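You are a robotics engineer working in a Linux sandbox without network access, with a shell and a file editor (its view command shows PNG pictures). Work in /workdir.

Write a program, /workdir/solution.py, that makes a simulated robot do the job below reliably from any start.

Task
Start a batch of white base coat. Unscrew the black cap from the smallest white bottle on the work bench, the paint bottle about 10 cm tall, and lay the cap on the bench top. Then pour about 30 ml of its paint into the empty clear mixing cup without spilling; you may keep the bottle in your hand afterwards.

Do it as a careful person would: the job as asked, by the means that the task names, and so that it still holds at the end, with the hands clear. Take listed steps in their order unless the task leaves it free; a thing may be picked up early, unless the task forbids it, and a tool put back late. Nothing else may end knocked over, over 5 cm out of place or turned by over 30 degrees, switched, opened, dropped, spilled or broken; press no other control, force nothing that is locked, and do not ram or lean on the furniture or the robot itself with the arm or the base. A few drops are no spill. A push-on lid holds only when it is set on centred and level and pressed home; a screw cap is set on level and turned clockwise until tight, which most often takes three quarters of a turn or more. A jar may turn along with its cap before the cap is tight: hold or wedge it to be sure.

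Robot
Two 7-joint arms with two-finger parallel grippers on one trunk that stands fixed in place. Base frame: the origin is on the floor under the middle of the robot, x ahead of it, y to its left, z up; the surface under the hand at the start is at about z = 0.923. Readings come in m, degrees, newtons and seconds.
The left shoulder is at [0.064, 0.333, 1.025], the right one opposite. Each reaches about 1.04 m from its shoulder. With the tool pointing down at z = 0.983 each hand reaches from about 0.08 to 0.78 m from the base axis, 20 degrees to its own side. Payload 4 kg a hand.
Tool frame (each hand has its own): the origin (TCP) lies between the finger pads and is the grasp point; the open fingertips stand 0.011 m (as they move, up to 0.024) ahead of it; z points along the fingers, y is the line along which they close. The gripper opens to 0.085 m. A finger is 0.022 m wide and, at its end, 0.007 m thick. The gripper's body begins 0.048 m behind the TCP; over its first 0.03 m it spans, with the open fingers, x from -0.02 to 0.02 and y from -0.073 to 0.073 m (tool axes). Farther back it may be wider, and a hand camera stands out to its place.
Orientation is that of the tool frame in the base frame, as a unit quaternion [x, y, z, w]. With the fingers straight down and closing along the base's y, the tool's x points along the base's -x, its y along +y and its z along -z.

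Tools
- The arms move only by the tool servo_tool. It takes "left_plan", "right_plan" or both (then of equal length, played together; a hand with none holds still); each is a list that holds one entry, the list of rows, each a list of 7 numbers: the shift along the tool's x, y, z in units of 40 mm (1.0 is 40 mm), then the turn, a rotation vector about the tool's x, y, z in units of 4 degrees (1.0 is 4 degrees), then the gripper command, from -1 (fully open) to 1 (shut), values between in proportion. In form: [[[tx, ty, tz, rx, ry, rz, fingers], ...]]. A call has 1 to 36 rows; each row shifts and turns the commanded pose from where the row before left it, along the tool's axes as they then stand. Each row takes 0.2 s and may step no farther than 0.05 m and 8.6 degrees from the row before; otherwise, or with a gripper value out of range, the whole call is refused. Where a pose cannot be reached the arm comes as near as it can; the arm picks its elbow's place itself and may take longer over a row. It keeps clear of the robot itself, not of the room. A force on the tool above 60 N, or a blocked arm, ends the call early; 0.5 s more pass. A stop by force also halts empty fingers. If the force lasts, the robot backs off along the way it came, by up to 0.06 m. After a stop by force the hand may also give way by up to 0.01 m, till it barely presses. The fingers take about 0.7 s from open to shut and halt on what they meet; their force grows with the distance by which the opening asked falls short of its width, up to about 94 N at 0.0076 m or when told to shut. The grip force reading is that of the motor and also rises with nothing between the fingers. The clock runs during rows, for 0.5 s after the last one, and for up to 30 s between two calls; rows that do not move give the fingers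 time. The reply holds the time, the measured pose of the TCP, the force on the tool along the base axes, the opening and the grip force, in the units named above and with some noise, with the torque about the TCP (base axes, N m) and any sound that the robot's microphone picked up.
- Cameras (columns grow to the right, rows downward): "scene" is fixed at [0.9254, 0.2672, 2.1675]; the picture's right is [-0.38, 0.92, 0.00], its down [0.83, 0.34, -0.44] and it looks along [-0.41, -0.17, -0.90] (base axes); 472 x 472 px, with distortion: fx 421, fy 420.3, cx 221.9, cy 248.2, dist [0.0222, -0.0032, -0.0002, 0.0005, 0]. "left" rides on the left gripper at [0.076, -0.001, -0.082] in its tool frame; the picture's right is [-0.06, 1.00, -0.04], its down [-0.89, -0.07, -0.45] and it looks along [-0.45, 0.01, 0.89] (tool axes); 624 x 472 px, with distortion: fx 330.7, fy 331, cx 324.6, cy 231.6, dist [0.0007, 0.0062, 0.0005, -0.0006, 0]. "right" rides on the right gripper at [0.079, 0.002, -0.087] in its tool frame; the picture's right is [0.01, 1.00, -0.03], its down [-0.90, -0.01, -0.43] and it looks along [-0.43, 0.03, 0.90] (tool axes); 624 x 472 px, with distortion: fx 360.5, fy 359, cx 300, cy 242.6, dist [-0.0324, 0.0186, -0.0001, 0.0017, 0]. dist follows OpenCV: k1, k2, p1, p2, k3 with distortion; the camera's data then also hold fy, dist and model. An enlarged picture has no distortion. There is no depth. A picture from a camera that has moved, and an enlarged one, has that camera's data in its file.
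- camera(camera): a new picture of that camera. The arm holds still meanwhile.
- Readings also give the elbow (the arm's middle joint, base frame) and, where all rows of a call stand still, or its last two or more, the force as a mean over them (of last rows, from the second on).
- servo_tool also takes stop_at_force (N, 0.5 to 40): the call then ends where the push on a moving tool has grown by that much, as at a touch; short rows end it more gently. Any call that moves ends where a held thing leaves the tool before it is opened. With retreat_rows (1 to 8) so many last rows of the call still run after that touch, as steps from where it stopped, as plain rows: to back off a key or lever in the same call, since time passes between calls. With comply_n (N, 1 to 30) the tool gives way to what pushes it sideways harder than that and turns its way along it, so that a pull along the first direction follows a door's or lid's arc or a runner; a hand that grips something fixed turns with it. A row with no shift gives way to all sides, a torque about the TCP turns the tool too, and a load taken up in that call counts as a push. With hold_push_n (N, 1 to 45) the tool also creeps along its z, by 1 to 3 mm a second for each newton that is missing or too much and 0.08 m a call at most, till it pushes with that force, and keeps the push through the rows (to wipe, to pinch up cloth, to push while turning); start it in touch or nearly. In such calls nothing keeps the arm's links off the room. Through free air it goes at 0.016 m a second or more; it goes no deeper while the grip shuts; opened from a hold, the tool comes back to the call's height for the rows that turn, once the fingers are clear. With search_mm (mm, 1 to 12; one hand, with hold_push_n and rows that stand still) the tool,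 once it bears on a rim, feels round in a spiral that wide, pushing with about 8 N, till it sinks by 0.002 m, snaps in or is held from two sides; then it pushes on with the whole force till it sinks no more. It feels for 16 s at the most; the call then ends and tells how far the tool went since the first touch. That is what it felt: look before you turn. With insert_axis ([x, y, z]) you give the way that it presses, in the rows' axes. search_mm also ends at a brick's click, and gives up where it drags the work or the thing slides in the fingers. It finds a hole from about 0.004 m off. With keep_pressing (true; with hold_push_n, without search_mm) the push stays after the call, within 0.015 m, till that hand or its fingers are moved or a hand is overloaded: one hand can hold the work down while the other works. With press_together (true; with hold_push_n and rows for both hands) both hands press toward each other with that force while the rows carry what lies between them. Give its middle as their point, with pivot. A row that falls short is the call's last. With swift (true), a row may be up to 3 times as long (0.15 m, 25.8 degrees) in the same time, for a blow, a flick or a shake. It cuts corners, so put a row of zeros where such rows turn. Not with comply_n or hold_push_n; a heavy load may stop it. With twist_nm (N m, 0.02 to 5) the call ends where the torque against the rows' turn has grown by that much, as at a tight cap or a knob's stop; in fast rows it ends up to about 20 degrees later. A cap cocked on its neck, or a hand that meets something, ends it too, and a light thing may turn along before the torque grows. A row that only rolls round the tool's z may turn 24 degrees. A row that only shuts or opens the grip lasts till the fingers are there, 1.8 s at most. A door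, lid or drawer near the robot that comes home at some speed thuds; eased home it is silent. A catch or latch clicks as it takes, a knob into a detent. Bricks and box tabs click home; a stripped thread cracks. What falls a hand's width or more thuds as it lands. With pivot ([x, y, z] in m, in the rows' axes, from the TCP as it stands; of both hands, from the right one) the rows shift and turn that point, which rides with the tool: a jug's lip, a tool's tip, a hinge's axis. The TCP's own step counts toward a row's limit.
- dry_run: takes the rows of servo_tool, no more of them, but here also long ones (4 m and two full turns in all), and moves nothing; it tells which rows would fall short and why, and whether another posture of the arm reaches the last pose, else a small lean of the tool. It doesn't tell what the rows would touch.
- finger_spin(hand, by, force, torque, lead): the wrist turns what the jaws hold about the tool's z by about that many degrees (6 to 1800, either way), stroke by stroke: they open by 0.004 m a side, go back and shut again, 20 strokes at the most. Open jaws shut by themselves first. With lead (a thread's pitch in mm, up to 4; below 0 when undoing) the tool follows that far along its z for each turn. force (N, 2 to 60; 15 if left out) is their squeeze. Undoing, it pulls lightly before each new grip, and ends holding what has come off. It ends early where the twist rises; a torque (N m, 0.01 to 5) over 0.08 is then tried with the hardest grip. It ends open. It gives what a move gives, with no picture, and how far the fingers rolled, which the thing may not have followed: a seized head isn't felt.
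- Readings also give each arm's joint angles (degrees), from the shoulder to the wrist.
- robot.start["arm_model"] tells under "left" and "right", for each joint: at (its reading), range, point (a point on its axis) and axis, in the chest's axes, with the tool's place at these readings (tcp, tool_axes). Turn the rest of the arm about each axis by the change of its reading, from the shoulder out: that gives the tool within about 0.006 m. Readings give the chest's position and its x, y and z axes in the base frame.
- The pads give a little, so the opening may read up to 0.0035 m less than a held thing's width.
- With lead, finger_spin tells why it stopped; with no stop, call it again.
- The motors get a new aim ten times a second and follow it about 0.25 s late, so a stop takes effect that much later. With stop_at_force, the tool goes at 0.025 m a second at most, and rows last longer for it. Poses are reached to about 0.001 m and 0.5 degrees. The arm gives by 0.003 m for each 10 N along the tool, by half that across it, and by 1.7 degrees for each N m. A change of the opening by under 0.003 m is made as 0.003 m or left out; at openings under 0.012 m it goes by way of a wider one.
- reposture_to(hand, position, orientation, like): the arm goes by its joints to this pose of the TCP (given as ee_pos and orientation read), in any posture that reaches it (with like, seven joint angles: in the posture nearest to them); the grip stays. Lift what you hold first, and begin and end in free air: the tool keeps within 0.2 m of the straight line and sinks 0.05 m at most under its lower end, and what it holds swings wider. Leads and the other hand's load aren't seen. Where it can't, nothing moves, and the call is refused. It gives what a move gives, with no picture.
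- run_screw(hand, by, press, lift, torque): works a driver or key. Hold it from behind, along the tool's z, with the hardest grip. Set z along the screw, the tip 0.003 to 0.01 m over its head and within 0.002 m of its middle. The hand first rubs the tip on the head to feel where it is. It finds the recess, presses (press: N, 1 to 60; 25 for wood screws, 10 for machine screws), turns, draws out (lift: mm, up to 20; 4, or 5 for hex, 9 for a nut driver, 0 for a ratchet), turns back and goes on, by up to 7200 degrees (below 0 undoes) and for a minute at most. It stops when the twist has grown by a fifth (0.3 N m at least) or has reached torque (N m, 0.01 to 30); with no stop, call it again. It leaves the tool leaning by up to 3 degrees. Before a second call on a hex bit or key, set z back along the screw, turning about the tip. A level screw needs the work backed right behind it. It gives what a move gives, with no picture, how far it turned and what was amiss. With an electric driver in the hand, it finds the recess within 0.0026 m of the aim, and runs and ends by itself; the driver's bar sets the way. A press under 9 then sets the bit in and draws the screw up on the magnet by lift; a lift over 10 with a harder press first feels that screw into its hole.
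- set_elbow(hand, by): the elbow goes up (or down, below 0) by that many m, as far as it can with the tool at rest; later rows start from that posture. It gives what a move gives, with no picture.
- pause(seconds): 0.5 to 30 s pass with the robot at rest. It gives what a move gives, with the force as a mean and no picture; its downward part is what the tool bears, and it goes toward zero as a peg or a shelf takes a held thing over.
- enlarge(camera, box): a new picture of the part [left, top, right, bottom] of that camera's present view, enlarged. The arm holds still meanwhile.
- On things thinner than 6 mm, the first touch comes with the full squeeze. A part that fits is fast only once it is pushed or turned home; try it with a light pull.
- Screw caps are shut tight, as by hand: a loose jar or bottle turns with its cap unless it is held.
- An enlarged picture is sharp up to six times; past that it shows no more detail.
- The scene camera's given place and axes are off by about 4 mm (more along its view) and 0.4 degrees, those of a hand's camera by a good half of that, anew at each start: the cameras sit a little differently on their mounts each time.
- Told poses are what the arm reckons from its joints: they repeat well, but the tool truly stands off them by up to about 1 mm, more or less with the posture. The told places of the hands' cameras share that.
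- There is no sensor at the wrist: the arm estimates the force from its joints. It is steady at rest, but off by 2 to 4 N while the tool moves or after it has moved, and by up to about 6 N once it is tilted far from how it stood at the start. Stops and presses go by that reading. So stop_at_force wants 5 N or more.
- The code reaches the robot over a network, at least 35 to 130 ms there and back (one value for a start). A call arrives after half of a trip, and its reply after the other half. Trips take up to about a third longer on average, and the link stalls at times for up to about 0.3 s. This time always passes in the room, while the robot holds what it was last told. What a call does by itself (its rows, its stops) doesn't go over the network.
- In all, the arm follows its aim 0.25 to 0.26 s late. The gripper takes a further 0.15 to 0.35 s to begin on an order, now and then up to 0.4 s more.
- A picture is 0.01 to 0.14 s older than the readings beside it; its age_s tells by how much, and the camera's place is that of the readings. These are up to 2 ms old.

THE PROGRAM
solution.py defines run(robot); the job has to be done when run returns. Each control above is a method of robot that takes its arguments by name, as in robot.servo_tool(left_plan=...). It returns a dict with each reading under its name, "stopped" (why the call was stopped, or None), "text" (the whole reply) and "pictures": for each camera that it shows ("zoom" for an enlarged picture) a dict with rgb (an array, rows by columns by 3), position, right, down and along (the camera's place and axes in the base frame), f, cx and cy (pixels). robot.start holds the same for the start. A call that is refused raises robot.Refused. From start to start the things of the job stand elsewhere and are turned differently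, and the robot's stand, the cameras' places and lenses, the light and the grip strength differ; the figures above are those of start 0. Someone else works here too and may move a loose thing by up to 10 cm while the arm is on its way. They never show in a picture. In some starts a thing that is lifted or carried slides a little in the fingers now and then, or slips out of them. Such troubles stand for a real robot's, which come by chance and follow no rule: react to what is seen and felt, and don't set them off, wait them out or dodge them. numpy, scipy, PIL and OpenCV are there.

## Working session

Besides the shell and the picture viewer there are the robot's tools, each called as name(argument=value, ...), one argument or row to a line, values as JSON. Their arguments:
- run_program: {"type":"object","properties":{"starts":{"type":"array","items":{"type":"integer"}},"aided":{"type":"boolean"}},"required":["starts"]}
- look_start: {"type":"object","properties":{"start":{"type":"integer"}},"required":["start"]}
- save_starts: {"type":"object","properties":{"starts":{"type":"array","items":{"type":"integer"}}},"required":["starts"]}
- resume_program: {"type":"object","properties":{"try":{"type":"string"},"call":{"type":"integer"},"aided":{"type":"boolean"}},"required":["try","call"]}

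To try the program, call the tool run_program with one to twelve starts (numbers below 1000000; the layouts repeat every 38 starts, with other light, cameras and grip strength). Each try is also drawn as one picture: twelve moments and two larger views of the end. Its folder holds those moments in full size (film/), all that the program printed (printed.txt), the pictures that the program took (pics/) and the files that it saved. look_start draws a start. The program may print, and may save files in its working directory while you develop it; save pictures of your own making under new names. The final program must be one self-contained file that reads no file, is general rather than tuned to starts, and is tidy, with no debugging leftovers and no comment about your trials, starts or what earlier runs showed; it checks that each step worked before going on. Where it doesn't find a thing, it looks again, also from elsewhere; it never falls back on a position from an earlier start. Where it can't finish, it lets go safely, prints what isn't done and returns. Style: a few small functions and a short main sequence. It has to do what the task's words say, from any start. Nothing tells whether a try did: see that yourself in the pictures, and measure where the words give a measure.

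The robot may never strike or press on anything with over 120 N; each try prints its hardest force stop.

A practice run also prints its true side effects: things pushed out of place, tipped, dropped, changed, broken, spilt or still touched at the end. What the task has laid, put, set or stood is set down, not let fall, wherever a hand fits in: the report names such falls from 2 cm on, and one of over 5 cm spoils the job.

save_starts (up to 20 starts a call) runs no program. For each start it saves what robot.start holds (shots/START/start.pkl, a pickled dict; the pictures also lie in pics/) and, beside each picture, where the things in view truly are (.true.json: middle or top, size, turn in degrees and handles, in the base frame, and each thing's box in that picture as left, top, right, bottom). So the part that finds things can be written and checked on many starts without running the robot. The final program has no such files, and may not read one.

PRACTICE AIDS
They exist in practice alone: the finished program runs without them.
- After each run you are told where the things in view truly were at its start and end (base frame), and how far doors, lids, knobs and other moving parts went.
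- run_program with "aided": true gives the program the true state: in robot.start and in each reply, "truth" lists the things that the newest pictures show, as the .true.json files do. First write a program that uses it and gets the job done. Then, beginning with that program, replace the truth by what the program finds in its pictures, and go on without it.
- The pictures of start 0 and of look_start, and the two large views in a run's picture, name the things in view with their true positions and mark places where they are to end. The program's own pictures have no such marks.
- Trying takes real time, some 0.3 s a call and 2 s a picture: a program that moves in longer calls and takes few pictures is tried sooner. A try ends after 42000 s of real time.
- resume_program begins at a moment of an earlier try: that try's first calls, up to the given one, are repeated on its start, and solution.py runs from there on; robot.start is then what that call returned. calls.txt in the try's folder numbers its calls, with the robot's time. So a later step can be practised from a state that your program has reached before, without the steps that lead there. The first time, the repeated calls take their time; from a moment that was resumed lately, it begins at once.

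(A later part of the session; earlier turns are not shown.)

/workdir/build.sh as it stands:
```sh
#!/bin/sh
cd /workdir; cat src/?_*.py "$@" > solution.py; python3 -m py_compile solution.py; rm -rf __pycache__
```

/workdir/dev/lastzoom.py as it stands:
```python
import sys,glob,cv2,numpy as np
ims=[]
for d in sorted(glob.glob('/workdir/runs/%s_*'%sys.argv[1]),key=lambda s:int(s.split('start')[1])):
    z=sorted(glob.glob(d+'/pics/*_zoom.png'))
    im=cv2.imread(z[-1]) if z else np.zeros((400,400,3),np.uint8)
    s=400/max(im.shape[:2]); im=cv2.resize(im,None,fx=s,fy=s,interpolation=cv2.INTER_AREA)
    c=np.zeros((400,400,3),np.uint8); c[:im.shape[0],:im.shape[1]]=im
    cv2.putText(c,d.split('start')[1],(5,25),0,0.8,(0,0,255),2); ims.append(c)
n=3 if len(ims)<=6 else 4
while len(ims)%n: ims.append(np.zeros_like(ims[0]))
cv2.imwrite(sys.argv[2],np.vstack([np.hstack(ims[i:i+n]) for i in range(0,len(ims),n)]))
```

```bash
cd /workdir && cat src/d_plan.py
```

```text
# ---------------------------------------------------------------- planning

def bench_tour(hand, shift):
    """The hand's poses at the lookouts, shifted ahead, outward and up."""
    mirrored = np.add(LOOKOUTS, [*shift, 0, 0]) * [1, hand.side, 1, hand.side, 1]
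    return [pointing(place, azimuth, dip) for *place, azimuth, dip in mirrored]


def local_tour(hand, place):
    """Poses in easy reach from which the hand's camera looks down at a place on the bench."""
    azimuth, distance = hand.bearing(place), np.linalg.norm((place - hand.shoulder)[:2])
    short = distance - np.clip(distance - 0.2, 0.42, 0.52)
    dip = np.degrees(np.arctan2(0.4, short)) - CAMERA_DIP
    middle = place - short * heading(azimuth) + 0.33 * UP
    return [pointing(position, azimuth, dip) for position in ring(middle, 0.07, 6)]


def cap_grasp(middle, azimuth=0.0, dip=90.0):
    return backed(pointing(middle + 0.0005 * UP, azimuth, dip), 0.016)


def top_grasp(middle, azimuth, dip):
    """The fingers reach past the cap, whose middle is given, on to the bottle's body."""
    return pointing(middle + (TOP_GRIP - CAP_MIDDLE) * UP, azimuth, dip)


def side_grasp(hand, foot):
    return pointing(foot + SIDE_GRIP * UP, -90 * hand.side, 0)


def standby(hand, bench):
    return pointing([0.48, 0.33 * hand.side, bench.z + 0.33], 0, 60)


def sideways_standby(hand, bench):
    """Turned in no farther than lets the elbow stay over the robot's stand, clear of the room."""
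    return pointing([0.5, 0.29 * hand.side, bench.z + 0.36], -40 * hand.side, 0)


def bottle_spheres(ahead=0.0):
    """Spheres of the bottle in the holder's frame, with its axis so far ahead of the TCP."""
    return held_spheres(pointing([-ahead, 0, SIDE_GRIP], 0, 0), np.zeros(3), BOTTLE_PROFILE)


def pour_pose(cup, azimuth, swing, tilt):
    """The holder's pose with the bottle's lip over the middle of the cup, lower as it tilts."""
    towards = heading(azimuth + swing)
    lip = cup + (RIM_HEIGHT + np.interp(tilt, TILTS, LIP_OVER_RIM)) * UP
    upright = pointing(lip - NECK_RADIUS * towards - (BOTTLE_HEIGHT - SIDE_GRIP) * UP, azimuth, 0)
    return turned(upright, tilt * np.cross(UP, towards), lip)


def meeting_place(capper, holder, bench):
    """Where the cap is to be for both hands to work on the bottle, best over bare bench."""
    def cost(foot):
        above, beside = backed(cap_grasp(foot + CAP_MIDDLE * UP), 0.04), side_grasp(holder, foot)
        room = min(clearance([backed(beside, 0.15), beside], hand_spheres(OPEN), bench.bystanders),
                   clearance([above], np.array([[0, 0, 0, 0.11]]), bench.bystanders))
        off_bare = np.linalg.norm((bench.spots - foot)[:, :2], axis=1).min(initial=1.0)
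        return (100 * max(AMPLE_ROOM - room, 0) + 10 * (not capper.at_ease([above]))
                + off_bare + 0.2 * np.linalg.norm(foot - bench.bottle))

    feet = [np.array([x, y * capper.side, bench.z + 0.13])
            for x in np.arange(0.38, 0.51, 0.02) for y in np.arange(-0.06, 0.13, 0.02)]
    return min(feet, key=cost) + CAP_MIDDLE * UP


def ways_to_take(hand, grasp_at, middle, goal, obstacles, dips=(75, 60, 50, 90, 40)):
    for dip, yaw in product(dips, (0, 30, -30, 60, -60, 90, -90)):
        grasp = grasp_at(middle, hand.bearing(middle) + yaw, dip)
        end = grasp_at(goal, PASSING_AZIMUTH * hand.side, dip)
        way = route(hand.pose, backed(grasp, 0.1), hand.spheres, obstacles)
        yield (clearance([hand.pose, *way, grasp], hand.spheres, obstacles),
               [*way, grasp, shifted(grasp, LIFT * UP), end], (way, grasp, end))


def ways_to_set_down(hand, bench, obstacles):
    spheres = np.vstack([hand_spheres(AJAR), hand.load])
    axis = unit(placed(hand.pose, hand.load[-1, :3]) - hand.foot)
    righted = turned(hand.pose, np.degrees(np.cross(axis, UP)), hand.foot)
    for spot, yaw in product(bench.spots_near(hand.foot)[:60], (-30, 20, -80)):
        rest = shifted(turned(righted, yaw * hand.side * UP, hand.foot), spot - hand.foot)
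        way = route(hand.pose, shifted(rest, 0.06 * UP), spheres, obstacles) + [rest]
        yield clearance([hand.pose, *way], spheres, obstacles), way, way


def ways_to_pour(holder, bench):
    spheres = np.vstack([hand_spheres(2 * BOTTLE_RADIUS - 0.003), bottle_spheres()])
    for yaw, swing in product((20, 0, 40, 60, -20, 80, 100, 30, 50, 70),
                              (-30, 30, 0, -50, 50, -15, -70, 70)):
        aim = holder.bearing(bench.cup) - yaw * holder.side, swing * holder.side
        way = [pour_pose(bench.cup, *aim, tilt) for tilt in TILTS]
        over_rim = clearance(way, spheres, bench.obstacles[-1:])
        yield min(clearance(way, spheres, bench.bystanders), 2.5 * over_rim), way, (way, aim)


def ways_to_watch(watcher, holder, bench, pouring):
    """Ways to poses from which the camera looks into the cup's side, clear of the pour."""
    busy = as_cylinders(subdivided([holder.pose, *pouring], 0.1, 30), holder.spheres)
    blinds = bench.bystanders + as_cylinders(pouring[-3:-1], holder.spheres)
    obstacles = bench.obstacles + holder.cylinders
    for squint, distance, yaw in product((0, 22, -22), (0.31, 0.38, 0.46),
                                         (40, 25, 55, 10, 70, -5, 85, -20)):
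        azimuth = watcher.bearing(bench.cup) - yaw * watcher.side
        eye = bench.cup - distance * heading(azimuth, -40)
        post = pointing(eye, azimuth + squint, 26)
        post[:3, 3] = placed(post, -CAMERA_PLACE)
        way = route(watcher.pose, post, watcher.spheres, obstacles)
        sight = np.linspace([*bench.cup + 0.01 * UP, 0.03], [*eye, 0], 20)
        yield min(clearance([watcher.pose, *way], watcher.spheres, obstacles),
                  clearance([post], watcher.spheres, busy),
                  clearance([np.eye(4)], sight, blinds) + 0.02), way, way


def plan_pour(holder, watcher, bench):
    for room in (0.017, LEAST_ROOM):
        for pouring, aim in feasible(holder, ways_to_pour(holder, bench), room):
            for watching in feasible(watcher, ways_to_watch(watcher, holder, bench, pouring), room):
                return pouring, aim, watching
    raise Failed("there is no clear way to pour and watch the cup")


def share_out(hands, bench):
    """The hands as capper and holder, whichever way round leaves more room."""
    def most_room(hand, plans):
        return max((room for room, path, _ in plans if hand.at_ease(path)), default=0)

    def merit(pair):
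        capper, holder = pair
        middle, meeting = bench.bottle + CAP_MIDDLE * UP, meeting_place(capper, holder, bench)
        taking = ways_to_take(capper, top_grasp, middle, meeting, bench.obstacles)
        room = min(most_room(capper, taking), most_room(holder, ways_to_pour(holder, bench)))
        return min(room, AMPLE_ROOM), capper.side * bench.bottle[1]

    return max(hands, hands[::-1], key=merit)
```

```bash
cd /workdir && cat src/e_job.py; cat dev/harness.py
```

```text
# ---------------------------------------------------------------- the steps of the job

def look_around(tours):
    """Survey the bench with empty hands, each going through its list of poses."""
    for hand in sorted(tours, key=lambda hand: hand.side * hand.pose[1, 3]):
        hand.withdraw()
        hand.take_posture(tours[hand][0], DOWNWARD_POSTURE)
    views = []
    for hand, poses in tours.items():
        for pose in poses:
            hand.move([pose])
            picture = hand.picture()
            views.append({**picture, **pixel_maps(picture, hand.pose)})
    return Survey(views)


def look_near(hand, holder, bench, place):
    """Move the bottle aside, and survey the bench round a place with the free hand."""
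    hand.withdraw()
    holder.travel(sideways_standby(holder, bench), bench.obstacles + hand.cylinders)
    return look_around({hand: local_tour(hand, place)})


def close_in(hand, middle, plans, what):
    """Go to a grasp, steering by the cap. Returns its middle and the pose to carry it to."""
    way, grasp, end = first(feasible(hand, plans), "take the " + what)
    found = middle
    for path in (way, [backed(grasp, 0.035)]):
        hand.go([shifted(pose, found - middle) for pose in path])
        found, share = fit_cap(hand.picture(), found)
        if share < 0.65 or np.linalg.norm(found - middle) > 0.025:
            raise Lost(f"the {what} is no longer where it was seen")
    hand.go([shifted(grasp, found - middle)])
    return found, end


def lift_bottle(capper, holder, bench):
    capper.take_posture(standby(capper, bench), DOWNWARD_POSTURE)
    holder.take_posture(sideways_standby(holder, bench), SIDEWAYS_POSTURE)
    middle, meeting = bench.bottle + CAP_MIDDLE * UP, meeting_place(capper, holder, bench)
    obstacles = bench.obstacles + holder.cylinders
    plans = ways_to_take(capper, top_grasp, middle, meeting, obstacles)
    middle, end = close_in(capper, middle, plans, "bottle")
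    bench.z = middle[2] - CAP_MIDDLE
    capper.grip(BODY_SQUEEZE, held_spheres(capper.pose, middle - CAP_MIDDLE * UP, BOTTLE_PROFILE))
    capper.go([shifted(capper.pose, LIFT * UP)], step=0.01)
    capper.travel(end, obstacles)


def hand_over(capper, holder, bench):
    holder.travel(backed(side_grasp(holder, capper.foot), 0.1), bench.obstacles + capper.cylinders)
    foot = capper.foot - max(slide_seen(holder.picture(), capper.foot), 0) * UP
    grasp = side_grasp(holder, foot)
    holder.go([backed(grasp, 0.05), grasp])
    holder.grip(BODY_SQUEEZE, held_spheres(grasp, foot, BOTTLE_PROFILE))
    capper.grip(AJAR)
    capper.go([backed(capper.pose, 0.08)], step=0.015)


def lift_fallen_bottle(holder, bench):
    tip_room = 0.007
    grasp = pointing(bench.bottle + SIDE_GRIP * heading(bench.fallen_towards) + tip_room * UP,
                     bench.fallen_towards, 90)
    way = [backed(grasp, 0.2), grasp]
    if clearance(way, holder.spheres, bench.obstacles) < LEAST_ROOM:
        raise Failed("there is no clear way to the fallen bottle")
    holder.take_posture(way[0], DOWNWARD_POSTURE)
    holder.go([backed(grasp, 0.03)])
    holder.move([grasp], step=0.004, stop_at_force=8)
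    holder.grip(BODY_SQUEEZE, bottle_spheres(tip_room))
    holder.go(way[:1], step=0.015)


def spin_off(capper):
    reply = capper.call("finger_spin", hand=capper.name, by=-1080, force=40, lead=-3, torque=2)
    return "still held" in str(reply["stopped"])


def try_cap(capper, grasp, cap):
    """One go at the cap. Returns whether the hand has it now, or has found the neck bare."""
    capper.go([backed(grasp, 0.04), grasp])
    capper.grip(2 * NECK_RADIUS + 0.002)
    is_bare = capper.gap < 2 * CAP_RADIUS - 0.003
    try:
        if not is_bare and spin_off(capper):
            capper.grip(0, cap)
        else:
            capper.grip(AJAR)
        off_neck = backed(capper.pose, 0.012)
        capper.move([off_neck, shifted(off_neck, 0.012 * UP)], step=0.006)
        capper.unwind()
        capper.go([shifted(backed(grasp, 0.02), 0.012 * UP)])
    except Lost:
        capper.grip(AJAR)
        capper.unwind()
    return is_bare or capper.laden


def unscrew(capper, holder):
    """Ends with the cap off the bottle, and in the capper's fingers unless it slipped out."""
    middle = holder.foot + (CAP_MIDDLE - slide_seen(holder.picture(), holder.foot)) * UP
    upright, grasp = holder.pose, backed(cap_grasp(middle), -0.003)
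    cap = held_spheres(grasp, middle - CAP_HEIGHT / 2 * UP, CAP_PROFILE)
    leaning, grasp = (turned(pose, LEAN, upright[:3, 3]) for pose in (upright, grasp))
    capper.go([backed(grasp, 0.04)])
    holder.go([leaning])
    if not any(try_cap(capper, grasp, cap) for _ in range(5)):
        raise Failed("the cap does not come off")
    holder.go([upright])


def set_down(hand, other, bench):
    """Lower what the hand holds on to a bare spot till it touches, and let go. Returns the spot."""
    plans = ways_to_set_down(hand, bench, bench.obstacles + other.cylinders)
    *way, rest = first(feasible(hand, plans), "set it down")
    hand.go(way + [shifted(rest, 0.018 * UP)])
    if not hand.move([shifted(rest, -0.012 * UP)], step=0.002, stop_at_force=6):
        raise Failed("the bench top was not felt")
    spot = np.array([*hand.foot[:2], bench.z])
    hand.grip(AJAR)
    hand.go(way[-1:])
    return spot


def hand_back(capper, holder, bench):
    """Take the bottle by its top again, since the hand at its side cannot get down to the bench."""
    capper.withdraw()
    capper.travel(standby(capper, bench), bench.obstacles + holder.cylinders)
    foot = meeting_place(capper, holder, bench) - CAP_MIDDLE * UP
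    holder.travel(side_grasp(holder, foot), bench.obstacles + capper.cylinders)
    grasp = top_grasp(holder.foot + CAP_MIDDLE * UP, PASSING_AZIMUTH * capper.side, 90)
    capper.travel(backed(grasp, 0.08), bench.obstacles + holder.cylinders)
    capper.grip(AJAR)
    capper.go([grasp], step=0.015)
    capper.grip(BODY_SQUEEZE, held_spheres(capper.pose, holder.foot, BOTTLE_PROFILE))
    holder.grip(OPEN)


def make_room(capper, holder):
    if np.linalg.norm((holder.pose - capper.pose)[:2, 3]) < 0.08:
        holder.go([backed(holder.pose, 0.15)], step=0.015)


def put_away(capper, holder, bench):
    """Stand on the bench whatever the hands still hold."""
    while capper.laden or holder.laden:
        if not capper.laden:
            hand_back(capper, holder, bench)
        make_room(capper, holder)
        set_down(capper, holder, bench)
    capper.withdraw()


def open_bottle(hands, bench):
    """Take the bottle and get its cap off. Sorts the hands: the one with the cap comes first."""
    for shift in LOOKOUT_SHIFTS:
        try:
            bench.update(look_around({hand: bench_tour(hand, shift) for hand in hands}))
            if bench.fallen_towards is None:
                capper, holder = hands[:] = share_out(hands, bench)
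                lift_bottle(capper, holder, bench)
                hand_over(capper, holder, bench)
                unscrew(capper, holder)
                return
            hands.sort(key=lambda hand: hand.side * bench.bottle[1])
            lift_fallen_bottle(hands[1], bench)
        except Failed as trouble:
            print(f"Starting over: {trouble}.")
        put_away(*hands, bench)
    raise Failed("the paint bottle could not be opened")


def find_cap(capper, holder, bench):
    near = np.array([*capper.pose[:2, 3], bench.z])
    return look_near(capper, holder, bench, near).loose_cap(near, bench.bystanders)


def pick_up_cap(capper, seen, obstacles):
    plans = ways_to_take(capper, cap_grasp, seen, seen + LIFT * UP, obstacles, dips=[90])
    middle, end = close_in(capper, seen, plans, "cap")
    capper.grip(0, held_spheres(capper.pose, middle - CAP_HEIGHT / 2 * UP, CAP_PROFILE))
    capper.go([shifted(capper.pose, LIFT * UP)], step=0.01)
    capper.travel(end, obstacles)


def lay_cap(capper, holder, bench):
    """Returns where the cap lies. One that rests on the bench and cannot be taken stays there."""
    make_room(capper, holder)
    seen = np.full(3, np.inf)
    for _ in range(4):
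        try:
            if not capper.laden:
                seen_before, seen = seen, find_cap(capper, holder, bench)
                if np.linalg.norm(seen - seen_before) < 0.012 and seen[2] < bench.z + 0.02:
                    return seen
                pick_up_cap(capper, seen, bench.obstacles + holder.cylinders)
            middle = set_down(capper, holder, bench) + CAP_HEIGHT / 2 * UP
            found, share = fit_cap(capper.picture(), middle)
            if share > 0.5 and np.linalg.norm(found - middle) < 0.015:
                return found
        except Lost as trouble:
            print(f"Looking again: {trouble}.")
    raise Failed("the cap could not be laid down")


def dose(holder, pose_at, level):
    """Tilt by degrees. The second half goes in dashes, with rests for the surface to calm."""
    tilt, ml = DRY_TILT, level()
    holder.go([pose_at(less) for less in TILTS if less <= tilt], step=0.01, turn=2)
    while ml < WANTED_ML - 1:
        tilt += min(2.0, (WANTED_ML - ml) / ML_PER_DEGREE)
        if tilt > TILTS[-1]:
            raise Failed(f"only {ml:.0f} ml are seen in the cup")
        holder.go([pose_at(tilt)], step=0.01, turn=3)
        if ml < WANTED_ML / 2:
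            holder.call("pause", seconds=1.5)
            ml = max(ml, level())
        if ml >= WANTED_ML / 2:
            holder.go([pose_at(tilt - 11)], step=0.01, turn=3)
            holder.call("pause", seconds=3)
            ml = level()
    return ml


def pour_at_cup(holder, watcher, bench):
    def close_up():
        return watcher.close_up(view, bench.cup + 0.05 * UP, 0.15)

    def level():
        picture = close_up()
        patterns.append(rim_pattern(picture, cup))
        if np.corrcoef(patterns[-2:])[0, 1] < 0.5:
            raise Lost("the cup has been moved")
        return paint_ml(picture, cup)

    watcher.travel(standby(watcher, bench), bench.obstacles + holder.cylinders)
    rise = (pour_pose(bench.cup, 0, 0, 0) - holder.pose)[2, 3]
    holder.go([shifted(holder.pose, rise * UP)], step=0.015)
    pouring, aim, watching = plan_pour(holder, watcher, bench)
    watcher.go(watching)
    watcher.raise_elbow()
    holder.go(pouring[:1], step=0.015, turn=3)
    holder.raise_elbow()
    view = watcher.picture()
    before = close_up()
    cup, share = fit_cup(before, np.array([*bench.cup[:2], bench.z]))
    if share < 0.4 or abs(cup[2] - bench.z) > 0.01:
        raise Lost("the cup is no longer where it was seen")
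    pose_at, patterns = partial(pour_pose, cup, *aim), [rim_pattern(before, cup)]
    try:
        return dose(holder, pose_at, level)
    finally:
        tilt = np.degrees(np.arccos(np.clip(holder.pose[2, 0], -1, 1)))
        holder.go([pose_at(less) for less in TILTS[::-1] if less <= tilt], step=0.01, turn=2)


def find_cup(watcher, holder, bench):
    with suppress(Lost):
        return look_near(watcher, holder, bench, bench.cup).cup(bench.cup, within=0.16)
    return look_around({watcher: bench_tour(watcher, (0, -0.2, -0.03))}).cup(bench.cup)


def pour(holder, watcher, bench):
    for _ in range(3):
        try:
            return pour_at_cup(holder, watcher, bench)
        except Stuck as trouble:
            print(f"Trying another way: {trouble}.")
        except Lost as trouble:
            if not holder.laden:
                raise
            print(f"Looking again: {trouble}.")
            bench.cup = find_cup(watcher, holder, bench)
    return pour_at_cup(holder, watcher, bench)


def run(robot):
    readings = dict(robot.start)
    hands = [Hand(robot, name, readings) for name in ("left", "right")]
    bench = Bench()
    to_do = ["unscrew the cap", "lay the cap on the bench", "pour the paint"]
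    try:
        open_bottle(hands, bench)
        capper, holder = hands
        to_do.pop(0)
        bench.add_cap(lay_cap(capper, holder, bench))
        to_do.pop(0)
        ml = pour(holder, capper, bench)
        print(f"Done: the cap lies on the bench and the cup holds {ml:.0f} ml.")
    except Failed as trouble:
        print(f"Not done: {', '.join(to_do)}; {trouble}.")
        with suppress(Failed):
            put_away(*hands, bench)


# ======== dev harness
np.set_printoptions(precision=4,suppress=True,linewidth=200,legacy='1.25')
_R={}
def log(*a):
    with open('log.txt','a') as f: print(round(_R.get('r',{}).get('time',0),1),*a,file=f)
def _wrap(name,owner=None,show=lambda r:r):
    f=getattr(owner,name) if owner else globals()[name]
    def g(*a,**k):
        try: r=f(*a,**k)
        except Exception as e: log(name,'RAISED',repr(e)); raise
        log(name,show(r)); return r
    setattr(owner,name,g) if owner else globals().__setitem__(name,g)
for _n in ('camera_error','fit_cap','fit_cup','slide_seen','paint_ml','meeting_place','set_down','hand_over','unscrew'): _wrap(_n)
for _n in ('bottle','cup','loose_cap','fallen_bottle'): _wrap(_n,Survey)
_wrap('capped_things',Survey,lambda r:r.round(3).tolist())
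_call=Hand.call
def _c(self,tool,**k):
    _R['r']=self.readings; r=_call(self,tool,**k)
    if tool not in ('dry_run','camera','enlarge','pause'):
        log('   ',tool,self.name,self.pose[:3,3],'tilt',round(np.degrees(np.arccos(min(self.pose[2,0],1))),1),'gap',self.gap,np.round(self.readings[self.name+'_joint angles']).astype(int),'elbow',self.readings[self.name+'_elbow'][2],'F',self.readings[self.name+'_grip_force'],[(round(1000*(t['centre'][2]-self.pose[2,3])),t.get('tilt')) for t in r.get('truth',[]) if t['name']=='white paint bottle'],r.get('stopped') or '')
    return r
Hand.call=_c
_feasible=feasible
def feasible(hand,plans,*a):
    def p():
        for room,path,res in plans:
            L=plans.gi_frame.f_locals; yield room,path,(res,{k:L[k] for k in ('dip','yaw','swing','squint','distance') if k in L},round(float(room),3),bool(hand.at_ease(path)))
    for res,*info in _feasible(hand,p(),*a): log('choose',plans.__name__,hand.name,info); yield res
import json as _json, pickle as _pickle
_T={}; _V=[]
_pic=Hand.picture
def _p(self):
    p=_pic(self)
    for t in self.readings.get('truth',[]):
        _T.setdefault(t['name'],t)
    log('  truth',[(t['name'][:8],t['centre'],t.get('tilt')) for t in self.readings.get('truth',[]) if t['name'] in ('white paint bottle','mixing cup')])
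    _V.append((self.name,self.pose,self.camera_error,p['position'])); _pickle.dump(_V,open('poses.pkl','wb')); _json.dump(_T,open('seen.json','w')); return p
Hand.picture=_p
```

```bash
cd /workdir && cat src/b_vision.py; ls runs/046_start957967/pics | tail -40
```

```text
# ---------------------------------------------------------------- pictures

def project(picture, points):
    offset = points - picture["position"]
    depth = np.maximum(offset @ picture["along"], 0.01)
    x, y = offset @ picture["right"] / depth, offset @ picture["down"] / depth
    k1, k2, p1, p2, k3 = picture.get("dist", np.zeros(5))
    r2 = np.minimum(x * x + y * y, 2.0)
    gain = 1 + r2 * (k1 + r2 * (k2 + r2 * k3)) + 2 * (p1 * y + p2 * x)
    return np.stack([picture["f"] * (x * gain + p2 * r2) + picture["cx"],
                     picture.get("fy", picture["f"]) * (y * gain + p1 * r2) + picture["cy"]], -1)


def pixels_per_mm(picture, point):
    return picture["f"] / ((point - picture["position"]) @ picture["along"]) / 1000


def sample(image, pixels, outside=0.0):
    return ndimage.map_coordinates(image, [pixels[..., 1], pixels[..., 0]], order=1, cval=outside)


def smoothed(picture, sigma):
    return cv2.GaussianBlur(picture["rgb"].astype(np.float32), (0, 0), max(sigma, 0.5)) + 10


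def brightness(picture, sigma):
    return np.log(smoothed(picture, sigma).max(-1))


def paleness(picture, sigma):
    """Log of blue over red: low on the tan bench, in light or shade, and high on white things."""
    rgb = smoothed(picture, sigma)
    return np.log(rgb[..., 2] / rgb[..., 0])


def outward(outline):
    """Unit normals of a closed outline in a picture."""
    along = np.roll(outline, -1, 0) - np.roll(outline, 1, 0)
    normals = along[:, ::-1] * [1, -1] / np.linalg.norm(along, axis=1, keepdims=True)
    return normals * np.sign(np.sum((outline - outline.mean(0)) * normals))


def facing(picture, place):
    """For each point of a ring round the place: from 1 on the camera's side to -1 opposite."""
    return ring(0, 1) @ unit((picture["position"] - place) * [1, 1, 0])


# ---------------------------------------------------------------- measuring from close by

def fit_outlines(picture, place, outlines, strength):
    """Move the place till its outlines lie on the strongest lines; also the share that does."""
    scale = pixels_per_mm(picture, place)
    for reach_mm in (9, 6, 4, 2, 2):
        drawn = project(picture, place + outlines)
        normals = np.array([outward(outline) for outline in drawn])
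        offsets = np.linspace(-reach_mm, reach_mm, 61) * scale
        best = strength(drawn + offsets[:, None, None, None] * normals).argmax(0)
        found = drawn + offsets[best][..., None] * normals

        def misses_mm(guess):
            misses = project(picture, guess + outlines) - found
            return np.sum(misses * normals, -1).ravel() / scale

        fit = least_squares(misses_mm, place, loss="cauchy", f_scale=0.3, x_scale=0.001)
        place = fit.x
    return place, np.mean(np.abs(fit.fun) < 0.4)


def fit_dark_outlines(picture, place, outlines):
    light = brightness(picture, 0.3 * pixels_per_mm(picture, place))
    return fit_outlines(picture, place, outlines,
                        lambda pixels: np.gradient(sample(light, pixels), axis=0))


def camera_error(picture, pose):
    """How far off, in tool axes, the camera sees its own open fingertips; zero if unclear."""
    edges = np.vstack([np.linspace([-0.011, OPEN / 2, -0.011], [-0.011, OPEN / 2, 0.006], 20),
                       np.linspace([-0.006, OPEN / 2, 0.011], [0.006, OPEN / 2, 0.011], 20)])
    tips = np.array([edges, edges * [1, -1, 1]]) @ pose[:3, :3].T
    tcp, share = fit_dark_outlines(picture, pose[:3, 3], tips)
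    return (tcp - pose[:3, 3]) @ pose[:3, :3] * (share > 0.9)


def fit_cap(picture, middle):
    """From right above only the top's edge shows dark; from aslant the whole silhouette does."""
    top = ring((CAP_HEIGHT / 2 - 0.001) * UP, CAP_TOP_RADIUS)
    silhouette = np.where(facing(picture, middle)[:, None] > 0.3, top * [1, 1, -1.07], top)
    fits = [fit_dark_outlines(picture, middle + rise * UP, outline[None])
            for outline in (top, silhouette) for rise in (0, -0.012, 0.012)]
    return max(fits, key=lambda fit: fit[1])


def pale_ridges(picture, foot):
    scale = pixels_per_mm(picture, foot)
    return paleness(picture, 0.8 * scale) - paleness(picture, 2 * scale)


def fit_cup(picture, foot):
    strength = partial(sample, pale_ridges(picture, foot))
    rings = np.array([ring(RIM_HEIGHT * UP, RIM_RADIUS), ring(0.001 * UP, FOOT_RADIUS)])
    fits = [fit_outlines(picture, guess, rings, strength)
            for guess in (foot, *ring(foot, 0.006, 6))]
    return max(fits, key=lambda fit: fit[1])


def rim_pattern(picture, foot):
    """How the picture looks on and beside the cup's rim, which tells whether the cup has moved."""
    radii = RIM_RADIUS + np.linspace(-0.005, 0.005, 11)
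    band = np.vstack([ring(foot + RIM_HEIGHT * UP, radius) for radius in radii])
    return sample(pale_ridges(picture, foot), project(picture, band))


def slide_seen(picture, foot):
    """How far the upright bottle hangs below that foot, going by the lower edge of its cap."""
    slides = np.arange(-0.012, 0.035, 0.0005)
    edge = ring(foot + (CAP_MIDDLE - 0.01) * UP, CAP_RADIUS)[facing(picture, foot) > 0.7]
    pixels = project(picture, edge - slides[:, None, None] * UP)
    light = np.exp(sample(brightness(picture, 1.0), pixels))
    unlettered = ndimage.grey_closing(light.mean(1), 20)
    return slides[ndimage.gaussian_filter1d(unlettered, 4, order=1).argmax()]


def paint_ml(picture, foot):
    """The paint in the cup, going by the near and the far edge of its surface."""
    scale = pixels_per_mm(picture, foot)
    pale, side = paleness(picture, 0.25 * scale), facing(picture, foot)
    depths = np.arange(0, 0.022, 0.0001)
    radii = FLOOR_RADIUS + WALL_SLOPE * depths
    volumes = 1e6 * np.pi / 3 * depths * (FLOOR_RADIUS ** 2 + FLOOR_RADIUS * radii + radii ** 2)
    contrasts = []
    for depth, radius in zip(depths, radii):
        edge = project(picture, ring(foot + (FLOOR_HEIGHT + depth) * UP, radius))
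        across = 0.5 * scale * outward(edge)
        step = np.clip(sample(pale, edge - across) - sample(pale, edge + across), -0.15, 0.15)
        contrasts.append([step[side > 0.4].mean(), step[side < -0.4].mean()])
    near, far = np.maximum(contrasts, 0).T
    both = np.sqrt(np.outer(near, far)) * (np.abs(volumes - volumes[:, None]) < 9)
    return (volumes + volumes[:, None]).flat[both.argmax()] / 2 if both.max() > 0.04 else 0.0


# ---------------------------------------------------------------- surveying the bench

def floor_plan(cell, z=0.0):
    return np.mgrid[0.2:1.0:cell, -0.5:0.5:cell, 0:1].T[0] + np.multiply.outer(z, [[UP]])


def pixel_maps(picture, pose):
    """What each pixel of a hand camera's picture is like; NaN where the fingers hide the view."""
    rgb, pale = smoothed(picture, 1.0), paleness(picture, 2.5)
    ahead = project(picture, np.mgrid[0.3:0.85:0.01, -0.3:0.3:0.01, 0:1].T + ROUGH_BENCH_Z * UP)
    tints = sample(pale, ahead, np.nan)
    warmest = ahead[tints < np.nanpercentile(tints, 10) + 0.07]
    bench = [np.median(sample(channel, warmest)) for channel in cv2.split(rgb)]
    light = rgb.max(-1) / bench[0]
    dark = np.clip((0.75 - light) / 0.25, 0, 1)
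    bare = (np.ptp(np.log(rgb / bench), axis=-1) < 0.1) & (light > 0.6)
    maps = {"bare": bare, "white": ~bare & (light > 0.55),
            "blob": ndimage.gaussian_filter(dark, 5) - ndimage.gaussian_filter(dark, 16),
            "ridge": np.clip((paleness(picture, 1.0) - pale) / 0.015, -1, 1)}
    hidden = np.zeros(light.shape, np.uint8)
    for sphere in finger_spheres(OPEN):
        centre = placed(pose, sphere[:3])
        radius = 850 * sphere[3] * pixels_per_mm(picture, centre)
        cv2.circle(hidden, project(picture, centre).astype(int).tolist(), int(radius), 1, -1)
    return {key: np.where(hidden, np.nan, image).astype(np.float32) for key, image in maps.items()}


class Survey:
    """Pictures of the bench from several places, and what they agree on."""

    def __init__(self, views):
        self.views = views

    def each(self, key, points):
        return np.array([sample(view[key], project(view, points), np.nan) for view in self.views])

    def mean(self, key, points, least=1):
        values = self.each(key, points)
        return np.nansum(values, 0) / np.maximum(np.isfinite(values).sum(0), least)

    def black(self, points):
        return self.mean("blob", points, 3) > 0.3

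    def bare_spots(self, z):
        plan = floor_plan(0.004, z)
        room = 0.004 * ndimage.distance_transform_edt(np.pad(self.mean("bare", plan) > 0.4, 1))
        return plan[::5, ::5][room[1:-1:5, 1:-1:5] > 0.055]

    def bench_top(self):
        bare = self.mean("bare", floor_plan(0.004, ROUGH_BENCH_Z), 2) > 0.6
        bare = np.uint8(ndimage.binary_opening(bare, iterations=5))
        hull = cv2.fillConvexPoly(bare, cv2.convexHull(cv2.findNonZero(bare)), 1)
        return ndimage.binary_erosion(hull, iterations=4)

    def capped_things(self):
        """Rows of x, y and top for whatever stands on the bench and has a black part."""
        space = floor_plan(0.004, ROUGH_BENCH_Z + np.arange(0.008, 0.24, 0.008))
        gaps = np.cumsum(self.mean("bare", space) > 0.45, 0) > 1
        tops = (space[..., 2] * (self.black(space) & ~gaps)).max(0) * self.bench_top()
        tops *= ndimage.binary_opening(tops > ROUGH_BENCH_Z + 0.065)
        things = []
        while tops.any():
            apex = space[0][tops == tops.max()][0]
            near = (np.linalg.norm(space[0] - apex, axis=-1) < 0.045) & (tops > 0)
            things.append([*space[0][near].mean(0)[:2], tops.max()])
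            tops[near] = 0
        return np.reshape(things, (-1, 3))

    def best_cap(self, points):
        score = self.mean("blob", points, 4)
        return points[score == score.max()][0], score.max()

    def bottle(self, things):
        """The foot of the short thing that has the clearest black cap on a white body."""
        around = np.mgrid[-0.012:0.013:0.002, -0.012:0.013:0.002, -0.016:0.017:0.002].T
        body = np.array([ring(-drop * UP, 0.015) for drop in (0.02, 0.03, 0.045, 0.06, 0.08)])
        best, foot = 0.0, None
        for x, y, _ in things[things[:, 2] < ROUGH_BENCH_Z + 0.155]:
            cap, score = self.best_cap(around + [x, y, ROUGH_BENCH_Z + CAP_MIDDLE])
            white = self.mean("white", cap + body).mean()
            if score > 0.35 and white > 0.48 and score * white > best:
                best, foot = score * white, cap - CAP_MIDDLE * UP
        if foot is None:
            raise Lost("the paint bottle is not to be seen")
        return foot

    def cup(self, near, within=np.inf):
        """The foot of the clearest pale ring of the size and at the height of the cup's rim."""
        radii = 0.002 * np.hypot(*np.mgrid[-23:24, -23:24])
        rim = np.clip(1 - np.abs(radii - RIM_RADIUS) / 0.0015, 0, 1)
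        feet = floor_plan(0.002, near[2] + np.array([-0.007, 0, 0.007]))
        ridges = self.each("ridge", feet + RIM_HEIGHT * UP)
        votes = [[ndimage.maximum_filter(cv2.filter2D(layer, -1, rim / rim.sum()), 3)
                  for layer in view] for view in np.nan_to_num(ridges)]
        score = np.sum(votes, 0) / np.maximum(np.isfinite(ridges).sum(0), 3)
        score *= np.linalg.norm(feet - near, axis=-1) < within
        if score.max() < 0.42:
            raise Lost("the mixing cup is not to be seen")
        return feet[score == score.max()][0]

    def loose_cap(self, near, bystanders):
        """The middle of a cap that lies near that place, on the bench or on something flat."""
        space = floor_plan(0.004, near[2] + np.arange(0.008, 0.04, 0.004))[:, self.bench_top()]
        space = space[np.linalg.norm(space - near, axis=-1) < 0.22]
        for x, y, radius, _, _ in bystanders:
            space = space[np.hypot(space[:, 0] - x, space[:, 1] - y) > radius + 0.02]
        middle, score = self.best_cap(space)
        if score < 0.35:
            raise Lost("the cap is not to be seen")
        return middle

    def fallen_bottle(self, z):
        """The foot of the bottle that lies on its side, and the azimuth from there to its cap."""
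        plan = floor_plan(0.004, z + BOTTLE_RADIUS)
        standing = ndimage.binary_dilation(self.black(floor_plan(0.004, z + 0.075)), iterations=8)
        caps = plan[self.bench_top() & ~standing & self.black(plan)]
        body = np.mgrid[0.002:0.075:0.012, -0.018:0.019:0.006, 0:1].reshape(3, -1).T
        best, found = 0.32, None
        for azimuth in range(0, 360, 3):
            feet = caps - CAP_MIDDLE * heading(azimuth)
            bodies = feet[:, None] + placed(pointing(0 * UP, azimuth, 90), body)
            whiteness = (1 + self.mean("white", bodies, 4) - self.mean("bare", bodies)).mean(-1) / 2
            score = self.mean("blob", caps, 4) * whiteness
            if score.max(initial=0) > best:
                best, found = score.max(), (feet[score.argmax()], azimuth)
        if found is None:
            raise Lost("the paint bottle is not to be seen")
        return found


class Bench:
    """Where things stand, as last seen."""

    def __init__(self):
        self.bottle = self.fallen_towards = self.cup = None
        self.z, self.spots, self.bystanders = ROUGH_BENCH_Z, [], []

    def update(self, survey):
        things = survey.capped_things()
        try:
            self.bottle, self.fallen_towards = survey.bottle(things), None
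            self.z = self.bottle[2]
            things = things[np.hypot(*(things - self.bottle).T[:2]) > 0.025]
        except Lost:
            if self.bottle is None:
                raise
            self.bottle, self.fallen_towards = survey.fallen_bottle(self.z)
        self.cup = survey.cup(self.z * UP)
        self.spots = survey.bare_spots(self.z)
        self.bystanders = [(x, y, 0.033, 0, top - 0.005) for x, y, top in things]

    def add_cap(self, middle):
        self.bystanders.append((*middle[:2], CAP_RADIUS, 0, middle[2] + CAP_RADIUS))

    @property
    def obstacles(self):
        return self.bystanders + [(*self.cup[:2], RIM_RADIUS + 0.002, 0, self.z + RIM_HEIGHT)]

    def spots_near(self, point):
        order = np.argsort(np.linalg.norm(self.spots - point, axis=1))
        return [np.array([x, y, self.z]) for x, y, _ in self.spots[order]]


000_left.json
000_left.png
000_right.json
000_right.png
000_scene.json
000_scene.png
010_left.json
010_left.png
012_left.json
012_left.png
015_left.json
015_left.png
017_left.json
017_left.png
019_left.json
019_left.png
022_left.json
022_left.png
024_left.json
024_left.png
026_right.json
026_right.png
029_right.json
029_right.png
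031_right.json
031_right.png
033_right.json
033_right.png
036_right.json
036_right.png
038_right.json
038_right.png
040_right.json
040_right.png
047_right.json
047_right.png
049_right.json
049_right.png
058_left.json
058_left.png
```

```bash
cd /workdir && ls dev | tr '\n' ' ' | cut -c1-2500; echo; python3 - <<'E'
import glob,cv2,numpy as np
fs=sorted(glob.glob('/workdir/runs/046_start957967/pics/0[1-9]*.png'))
ims=[]
for f in fs:
    im=cv2.resize(cv2.imread(f),(400,302),interpolation=cv2.INTER_AREA); cv2.putText(im,f.split('/')[-1],(5,20),0,0.6,(0,0,255),2); ims.append(im)
while len(ims)%4: ims.append(np.zeros_like(ims[0]))
cv2.imwrite('/workdir/dev/v957967.png',np.vstack([np.hstack(ims[i:i+4]) for i in range(0,len(ims),4)]))
E
```

```text
a_base_old.py aided1.py b_vision_old.py cal.py cupgone.py cupmoved.py doses.py dropcap.py dropcap2.py e1.py e2.py e3.py e4.py e5.py ed.py elbows.py fault1.py final_029.py final_036.py final_044.py harness.py hist.py joints.py kin.py lastzoom.py lib0.py lib1.py m.png m0.png m037.png m039.png m1.png mont.py only_survey.py peek.py pic.py pre.py rep.py scale045.png sidecap.py slides.py src_029 src_036 src_044 stop1.py stuck.py sv.py sv2.py svdata.py t_cap.py t_cap2.py t_cap3.py t_crop.py t_cup.py t_fall.py t_feat.py t_feat2.py t_fing.py t_floor.py t_floor2.py t_gap.py t_ml.py t_ml2.py t_ml3.py t_ml4.py t_nocup.py t_plan.py t_plan2.py t_plan3.py t_plan4.py t_scale.py t_stay.py t_stay2.py t_stay3.py t_sv.py topple.py touch.py truth.py watchers.py z027.png z036.png z037.png z038.png z039.png z044.png z045.png z1.png z2.png z3.png z4.png 
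```

View /workdir/dev/v957967.png

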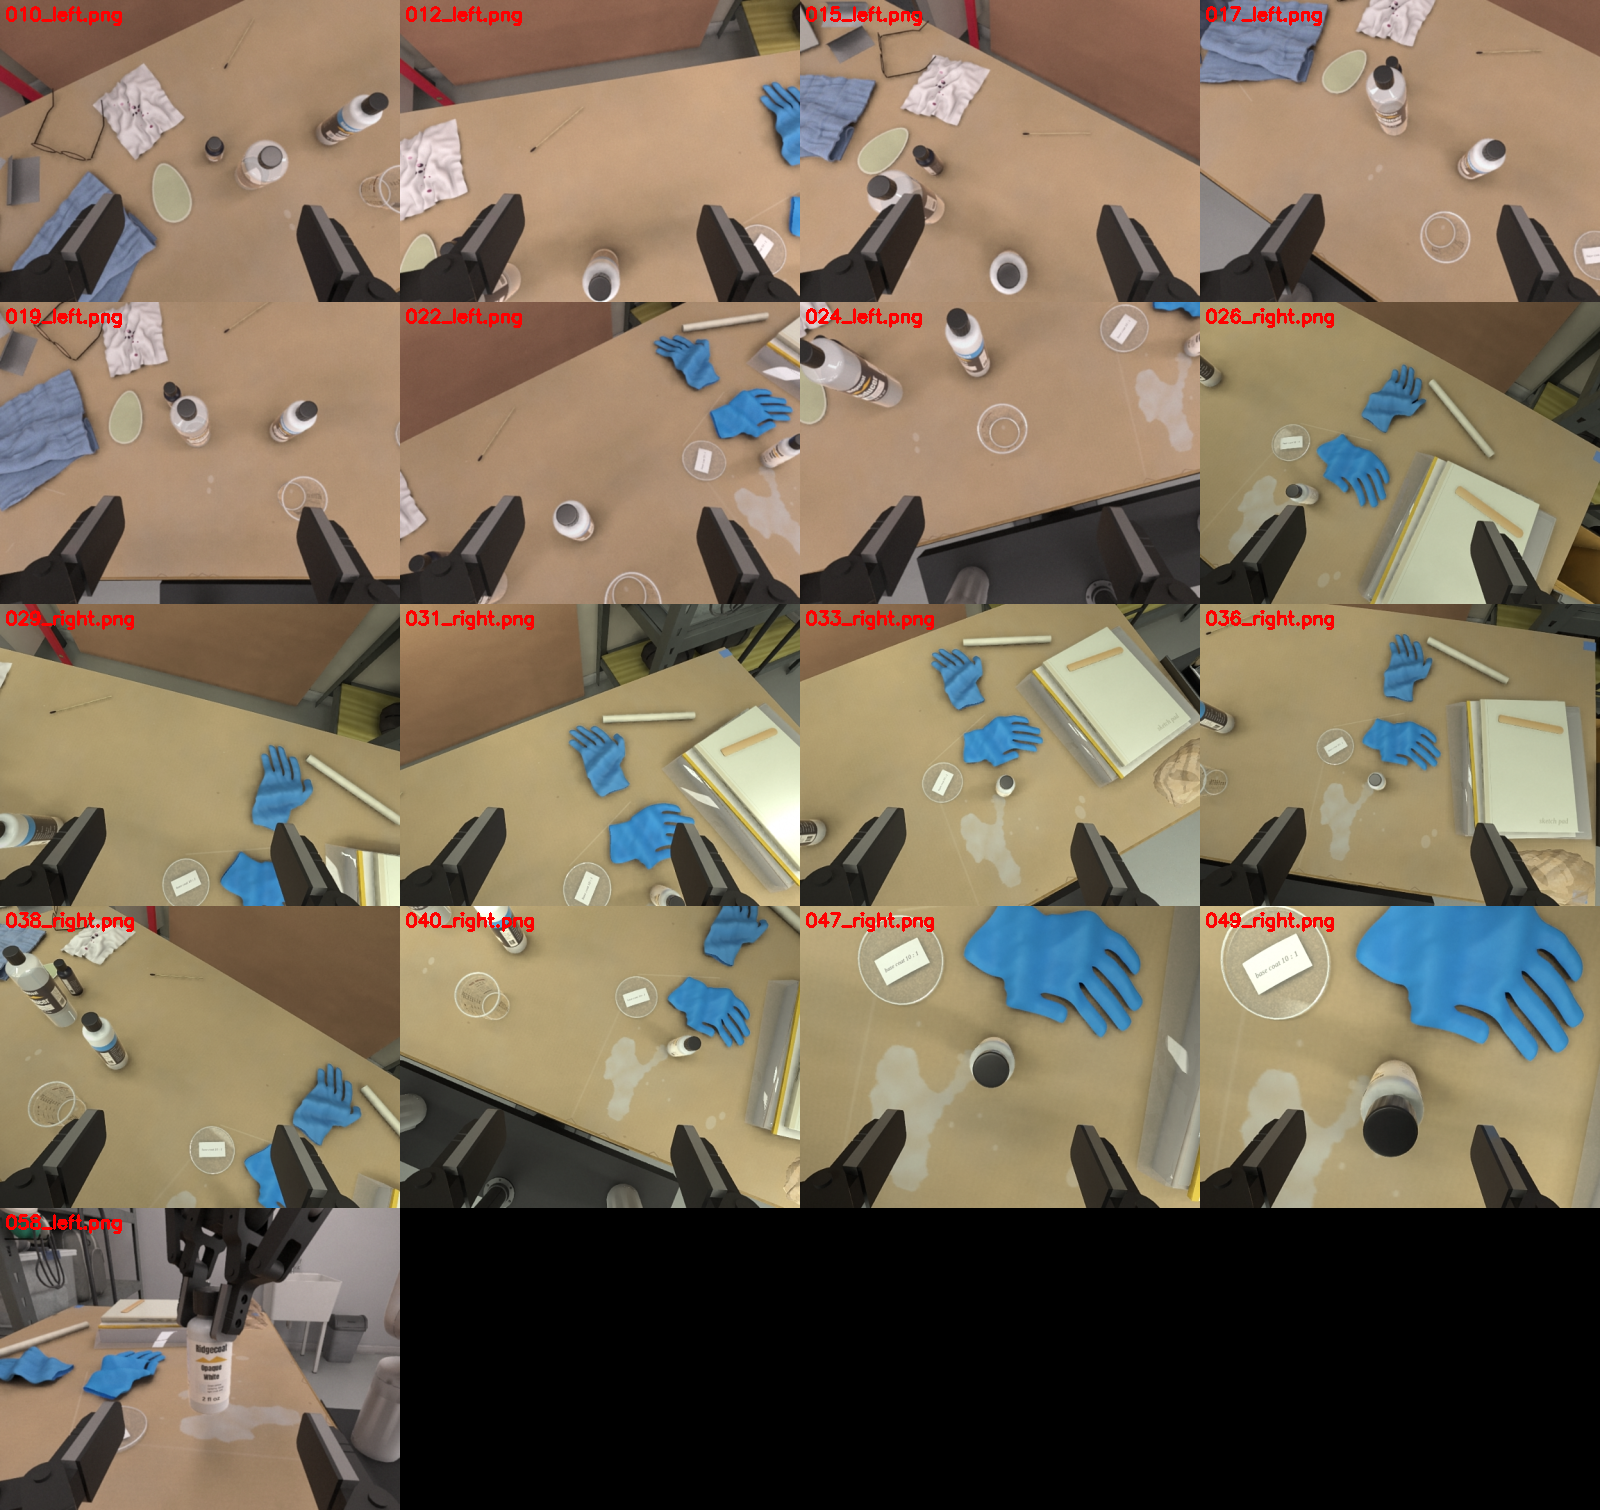

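```bash
cd /workdir && ./build.sh dev/harness.py && python3 dev/lastzoom.py 046 dev/z046.png; cat runs/046_start957967/pics/058_left.json | head -40 | tr -d '\n '
```

```text
{"position":[0.4152,0.1077,1.1386],"right":[-0.9979,-0.0618,0.0224],"down":[-0.0482,0.4541,-0.8896],"along":[0.0449,-0.8888,-0.4561],"f":386.4,"cx":317.5,"cy":245.3,"fy":386.9,"dist":[0.0233,-0.0232,0.0015,-0.0002,0],"model":"radial","age_s":0.118}
```

run_program(
  starts=[957967,138048],
  aided=true,
)

```text
start 957967: the program ran to its end; ended at 229 s after 125 calls; force stops 0; side effects: none; picture: runs/047_start957967/film.png
truly, at the start (base frame, m): white paint bottle middle [0.477, -0.259, 0.96], turned 163.0 degrees; work bench top top [0.589, 0.118, 0.912], turned -90.0 degrees; mixing cup middle [0.417, 0.132, 0.953], turned -150.0 degrees; bottle cap middle [0.477, -0.259, 1.004], turned 163.0 degrees; bottle cap middle [0.564, 0.148, 1.071], turned -137.0 degrees; gloss clear bottle middle [0.564, 0.148, 0.995], turned -137.0 degrees; bottle cap middle [0.561, 0.339, 1.108], turned -63.0 degrees; nitrile glove middle [0.581, -0.299, 0.923]; paper slip middle [0.548, -0.142, 0.915], its own corners [[0.52, -0.131, 0.914], [0.554, -0.171, 0.914], [0.575, -0.153, 0.914], [0.541, -0.113, 0.914]], 100% lying open; cup lid middle [0.548, -0.142, 0.915], turned -90.0 degrees; reducer bottle middle [0.561, 0.339, 1.013], turned -63.0 degrees; plastic bag middle [0.333, -0.65, 0.946]; tracing pad middle [0.558, -0.571, 0.951], turned -81.0 degrees; sketch pad middle [0.566, -0.581, 0.961], turned -83.0 degrees
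truly, at the end (base frame, m): white paint bottle middle [0.418, 0.139, 1.241], turned -142.0 degrees; work bench top top [0.589, 0.118, 0.912], turned -90.0 degrees; mixing cup middle [0.417, 0.132, 0.953], turned -150.0 degrees; bottle cap middle [0.4, -0.081, 0.92], turned 52.0 degrees; paper slip middle [0.548, -0.142, 0.915], its own corners [[0.52, -0.131, 0.914], [0.554, -0.171, 0.914], [0.575, -0.153, 0.914], [0.541, -0.113, 0.914]], 100% lying open; cup lid middle [0.548, -0.142, 0.915], turned -90.0 degrees; bottle cap middle [0.564, 0.148, 1.071], turned -137.0 degrees; gloss clear bottle middle [0.564, 0.148, 0.995], turned -137.0 degrees; bottle cap middle [0.561, 0.339, 1.108], turned -63.0 degrees; nitrile glove middle [0.581, -0.299, 0.923]; reducer bottle middle [0.561, 0.339, 1.013], turned -63.0 degrees; bottle cap middle [0.634, 0.384, 1.004], turned -142.0 degrees; nitrile glove middle [0.776, -0.281, 0.923]; candy paint bottle middle [0.634, 0.384, 0.96], turned -142.0 degrees
Done: the cap lies on the bench and the cup holds 32 ml.

start 138048: the program ran to its end; ended at 241 s after 128 calls; force stops 0; side effects: none; picture: runs/047_start138048/film.png
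truly, at the start (base frame, m): white paint bottle middle [0.635, -0.044, 0.966], turned -149.0 degrees; work bench top top [0.547, 0.135, 0.917], turned -90.0 degrees; mixing cup middle [0.425, -0.022, 0.958], turned 22.0 degrees; bottle cap middle [0.518, 0.148, 1.076], turned -117.0 degrees; gloss clear bottle middle [0.518, 0.148, 1.0], turned -117.0 degrees; bottle cap middle [0.51, 0.364, 1.113], turned -139.0 degrees; reducer bottle middle [0.51, 0.364, 1.019], turned -139.0 degrees; paper slip middle [0.504, -0.124, 0.92], its own corners [[0.476, -0.113, 0.919], [0.51, -0.153, 0.919], [0.531, -0.135, 0.919], [0.498, -0.095, 0.919]], 100% lying open; cup lid middle [0.504, -0.124, 0.92], turned -90.0 degrees; bottle cap middle [0.635, -0.044, 1.009], turned -149.0 degrees; nitrile glove middle [0.536, -0.281, 0.928]; bottle cap middle [0.586, 0.408, 1.009], turned -139.0 degrees; candy paint bottle middle [0.586, 0.408, 0.966], turned -139.0 degrees
truly, at the end (base frame, m): white paint bottle middle [0.427, -0.014, 1.252], turned -104.0 degrees; work bench top top [0.547, 0.135, 0.917], turned -90.0 degrees; mixing cup middle [0.425, -0.022, 0.958], turned 22.0 degrees; paper slip middle [0.504, -0.124, 0.92], its own corners [[0.476, -0.113, 0.919], [0.51, -0.153, 0.919], [0.531, -0.135, 0.919], [0.498, -0.095, 0.919]], 100% lying open; cup lid middle [0.504, -0.124, 0.92], turned -90.0 degrees; nitrile glove middle [0.536, -0.281, 0.928]; bottle cap middle [0.279, -0.079, 0.926], turned 30.0 degrees; bottle cap middle [0.518, 0.148, 1.076], turned -117.0 degrees; gloss clear bottle middle [0.518, 0.148, 1.0], turned -117.0 degrees; nitrile glove middle [0.731, -0.264, 0.929]; tracing pad middle [0.511, -0.559, 0.954], turned -83.0 degrees; wrapped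 panel pack middle [0.509, -0.553, 0.934], turned -84.0 degrees; sketch pad middle [0.518, -0.569, 0.965], turned -84.0 degrees; bottle cap middle [0.51, 0.364, 1.113], turned -139.0 degrees; stir stick middle [0.605, -0.572, 0.974], turned -94.0 degrees; plastic bag middle [0.286, -0.63, 0.951]
Done: the cap lies on the bench and the cup holds 29 ml.
```

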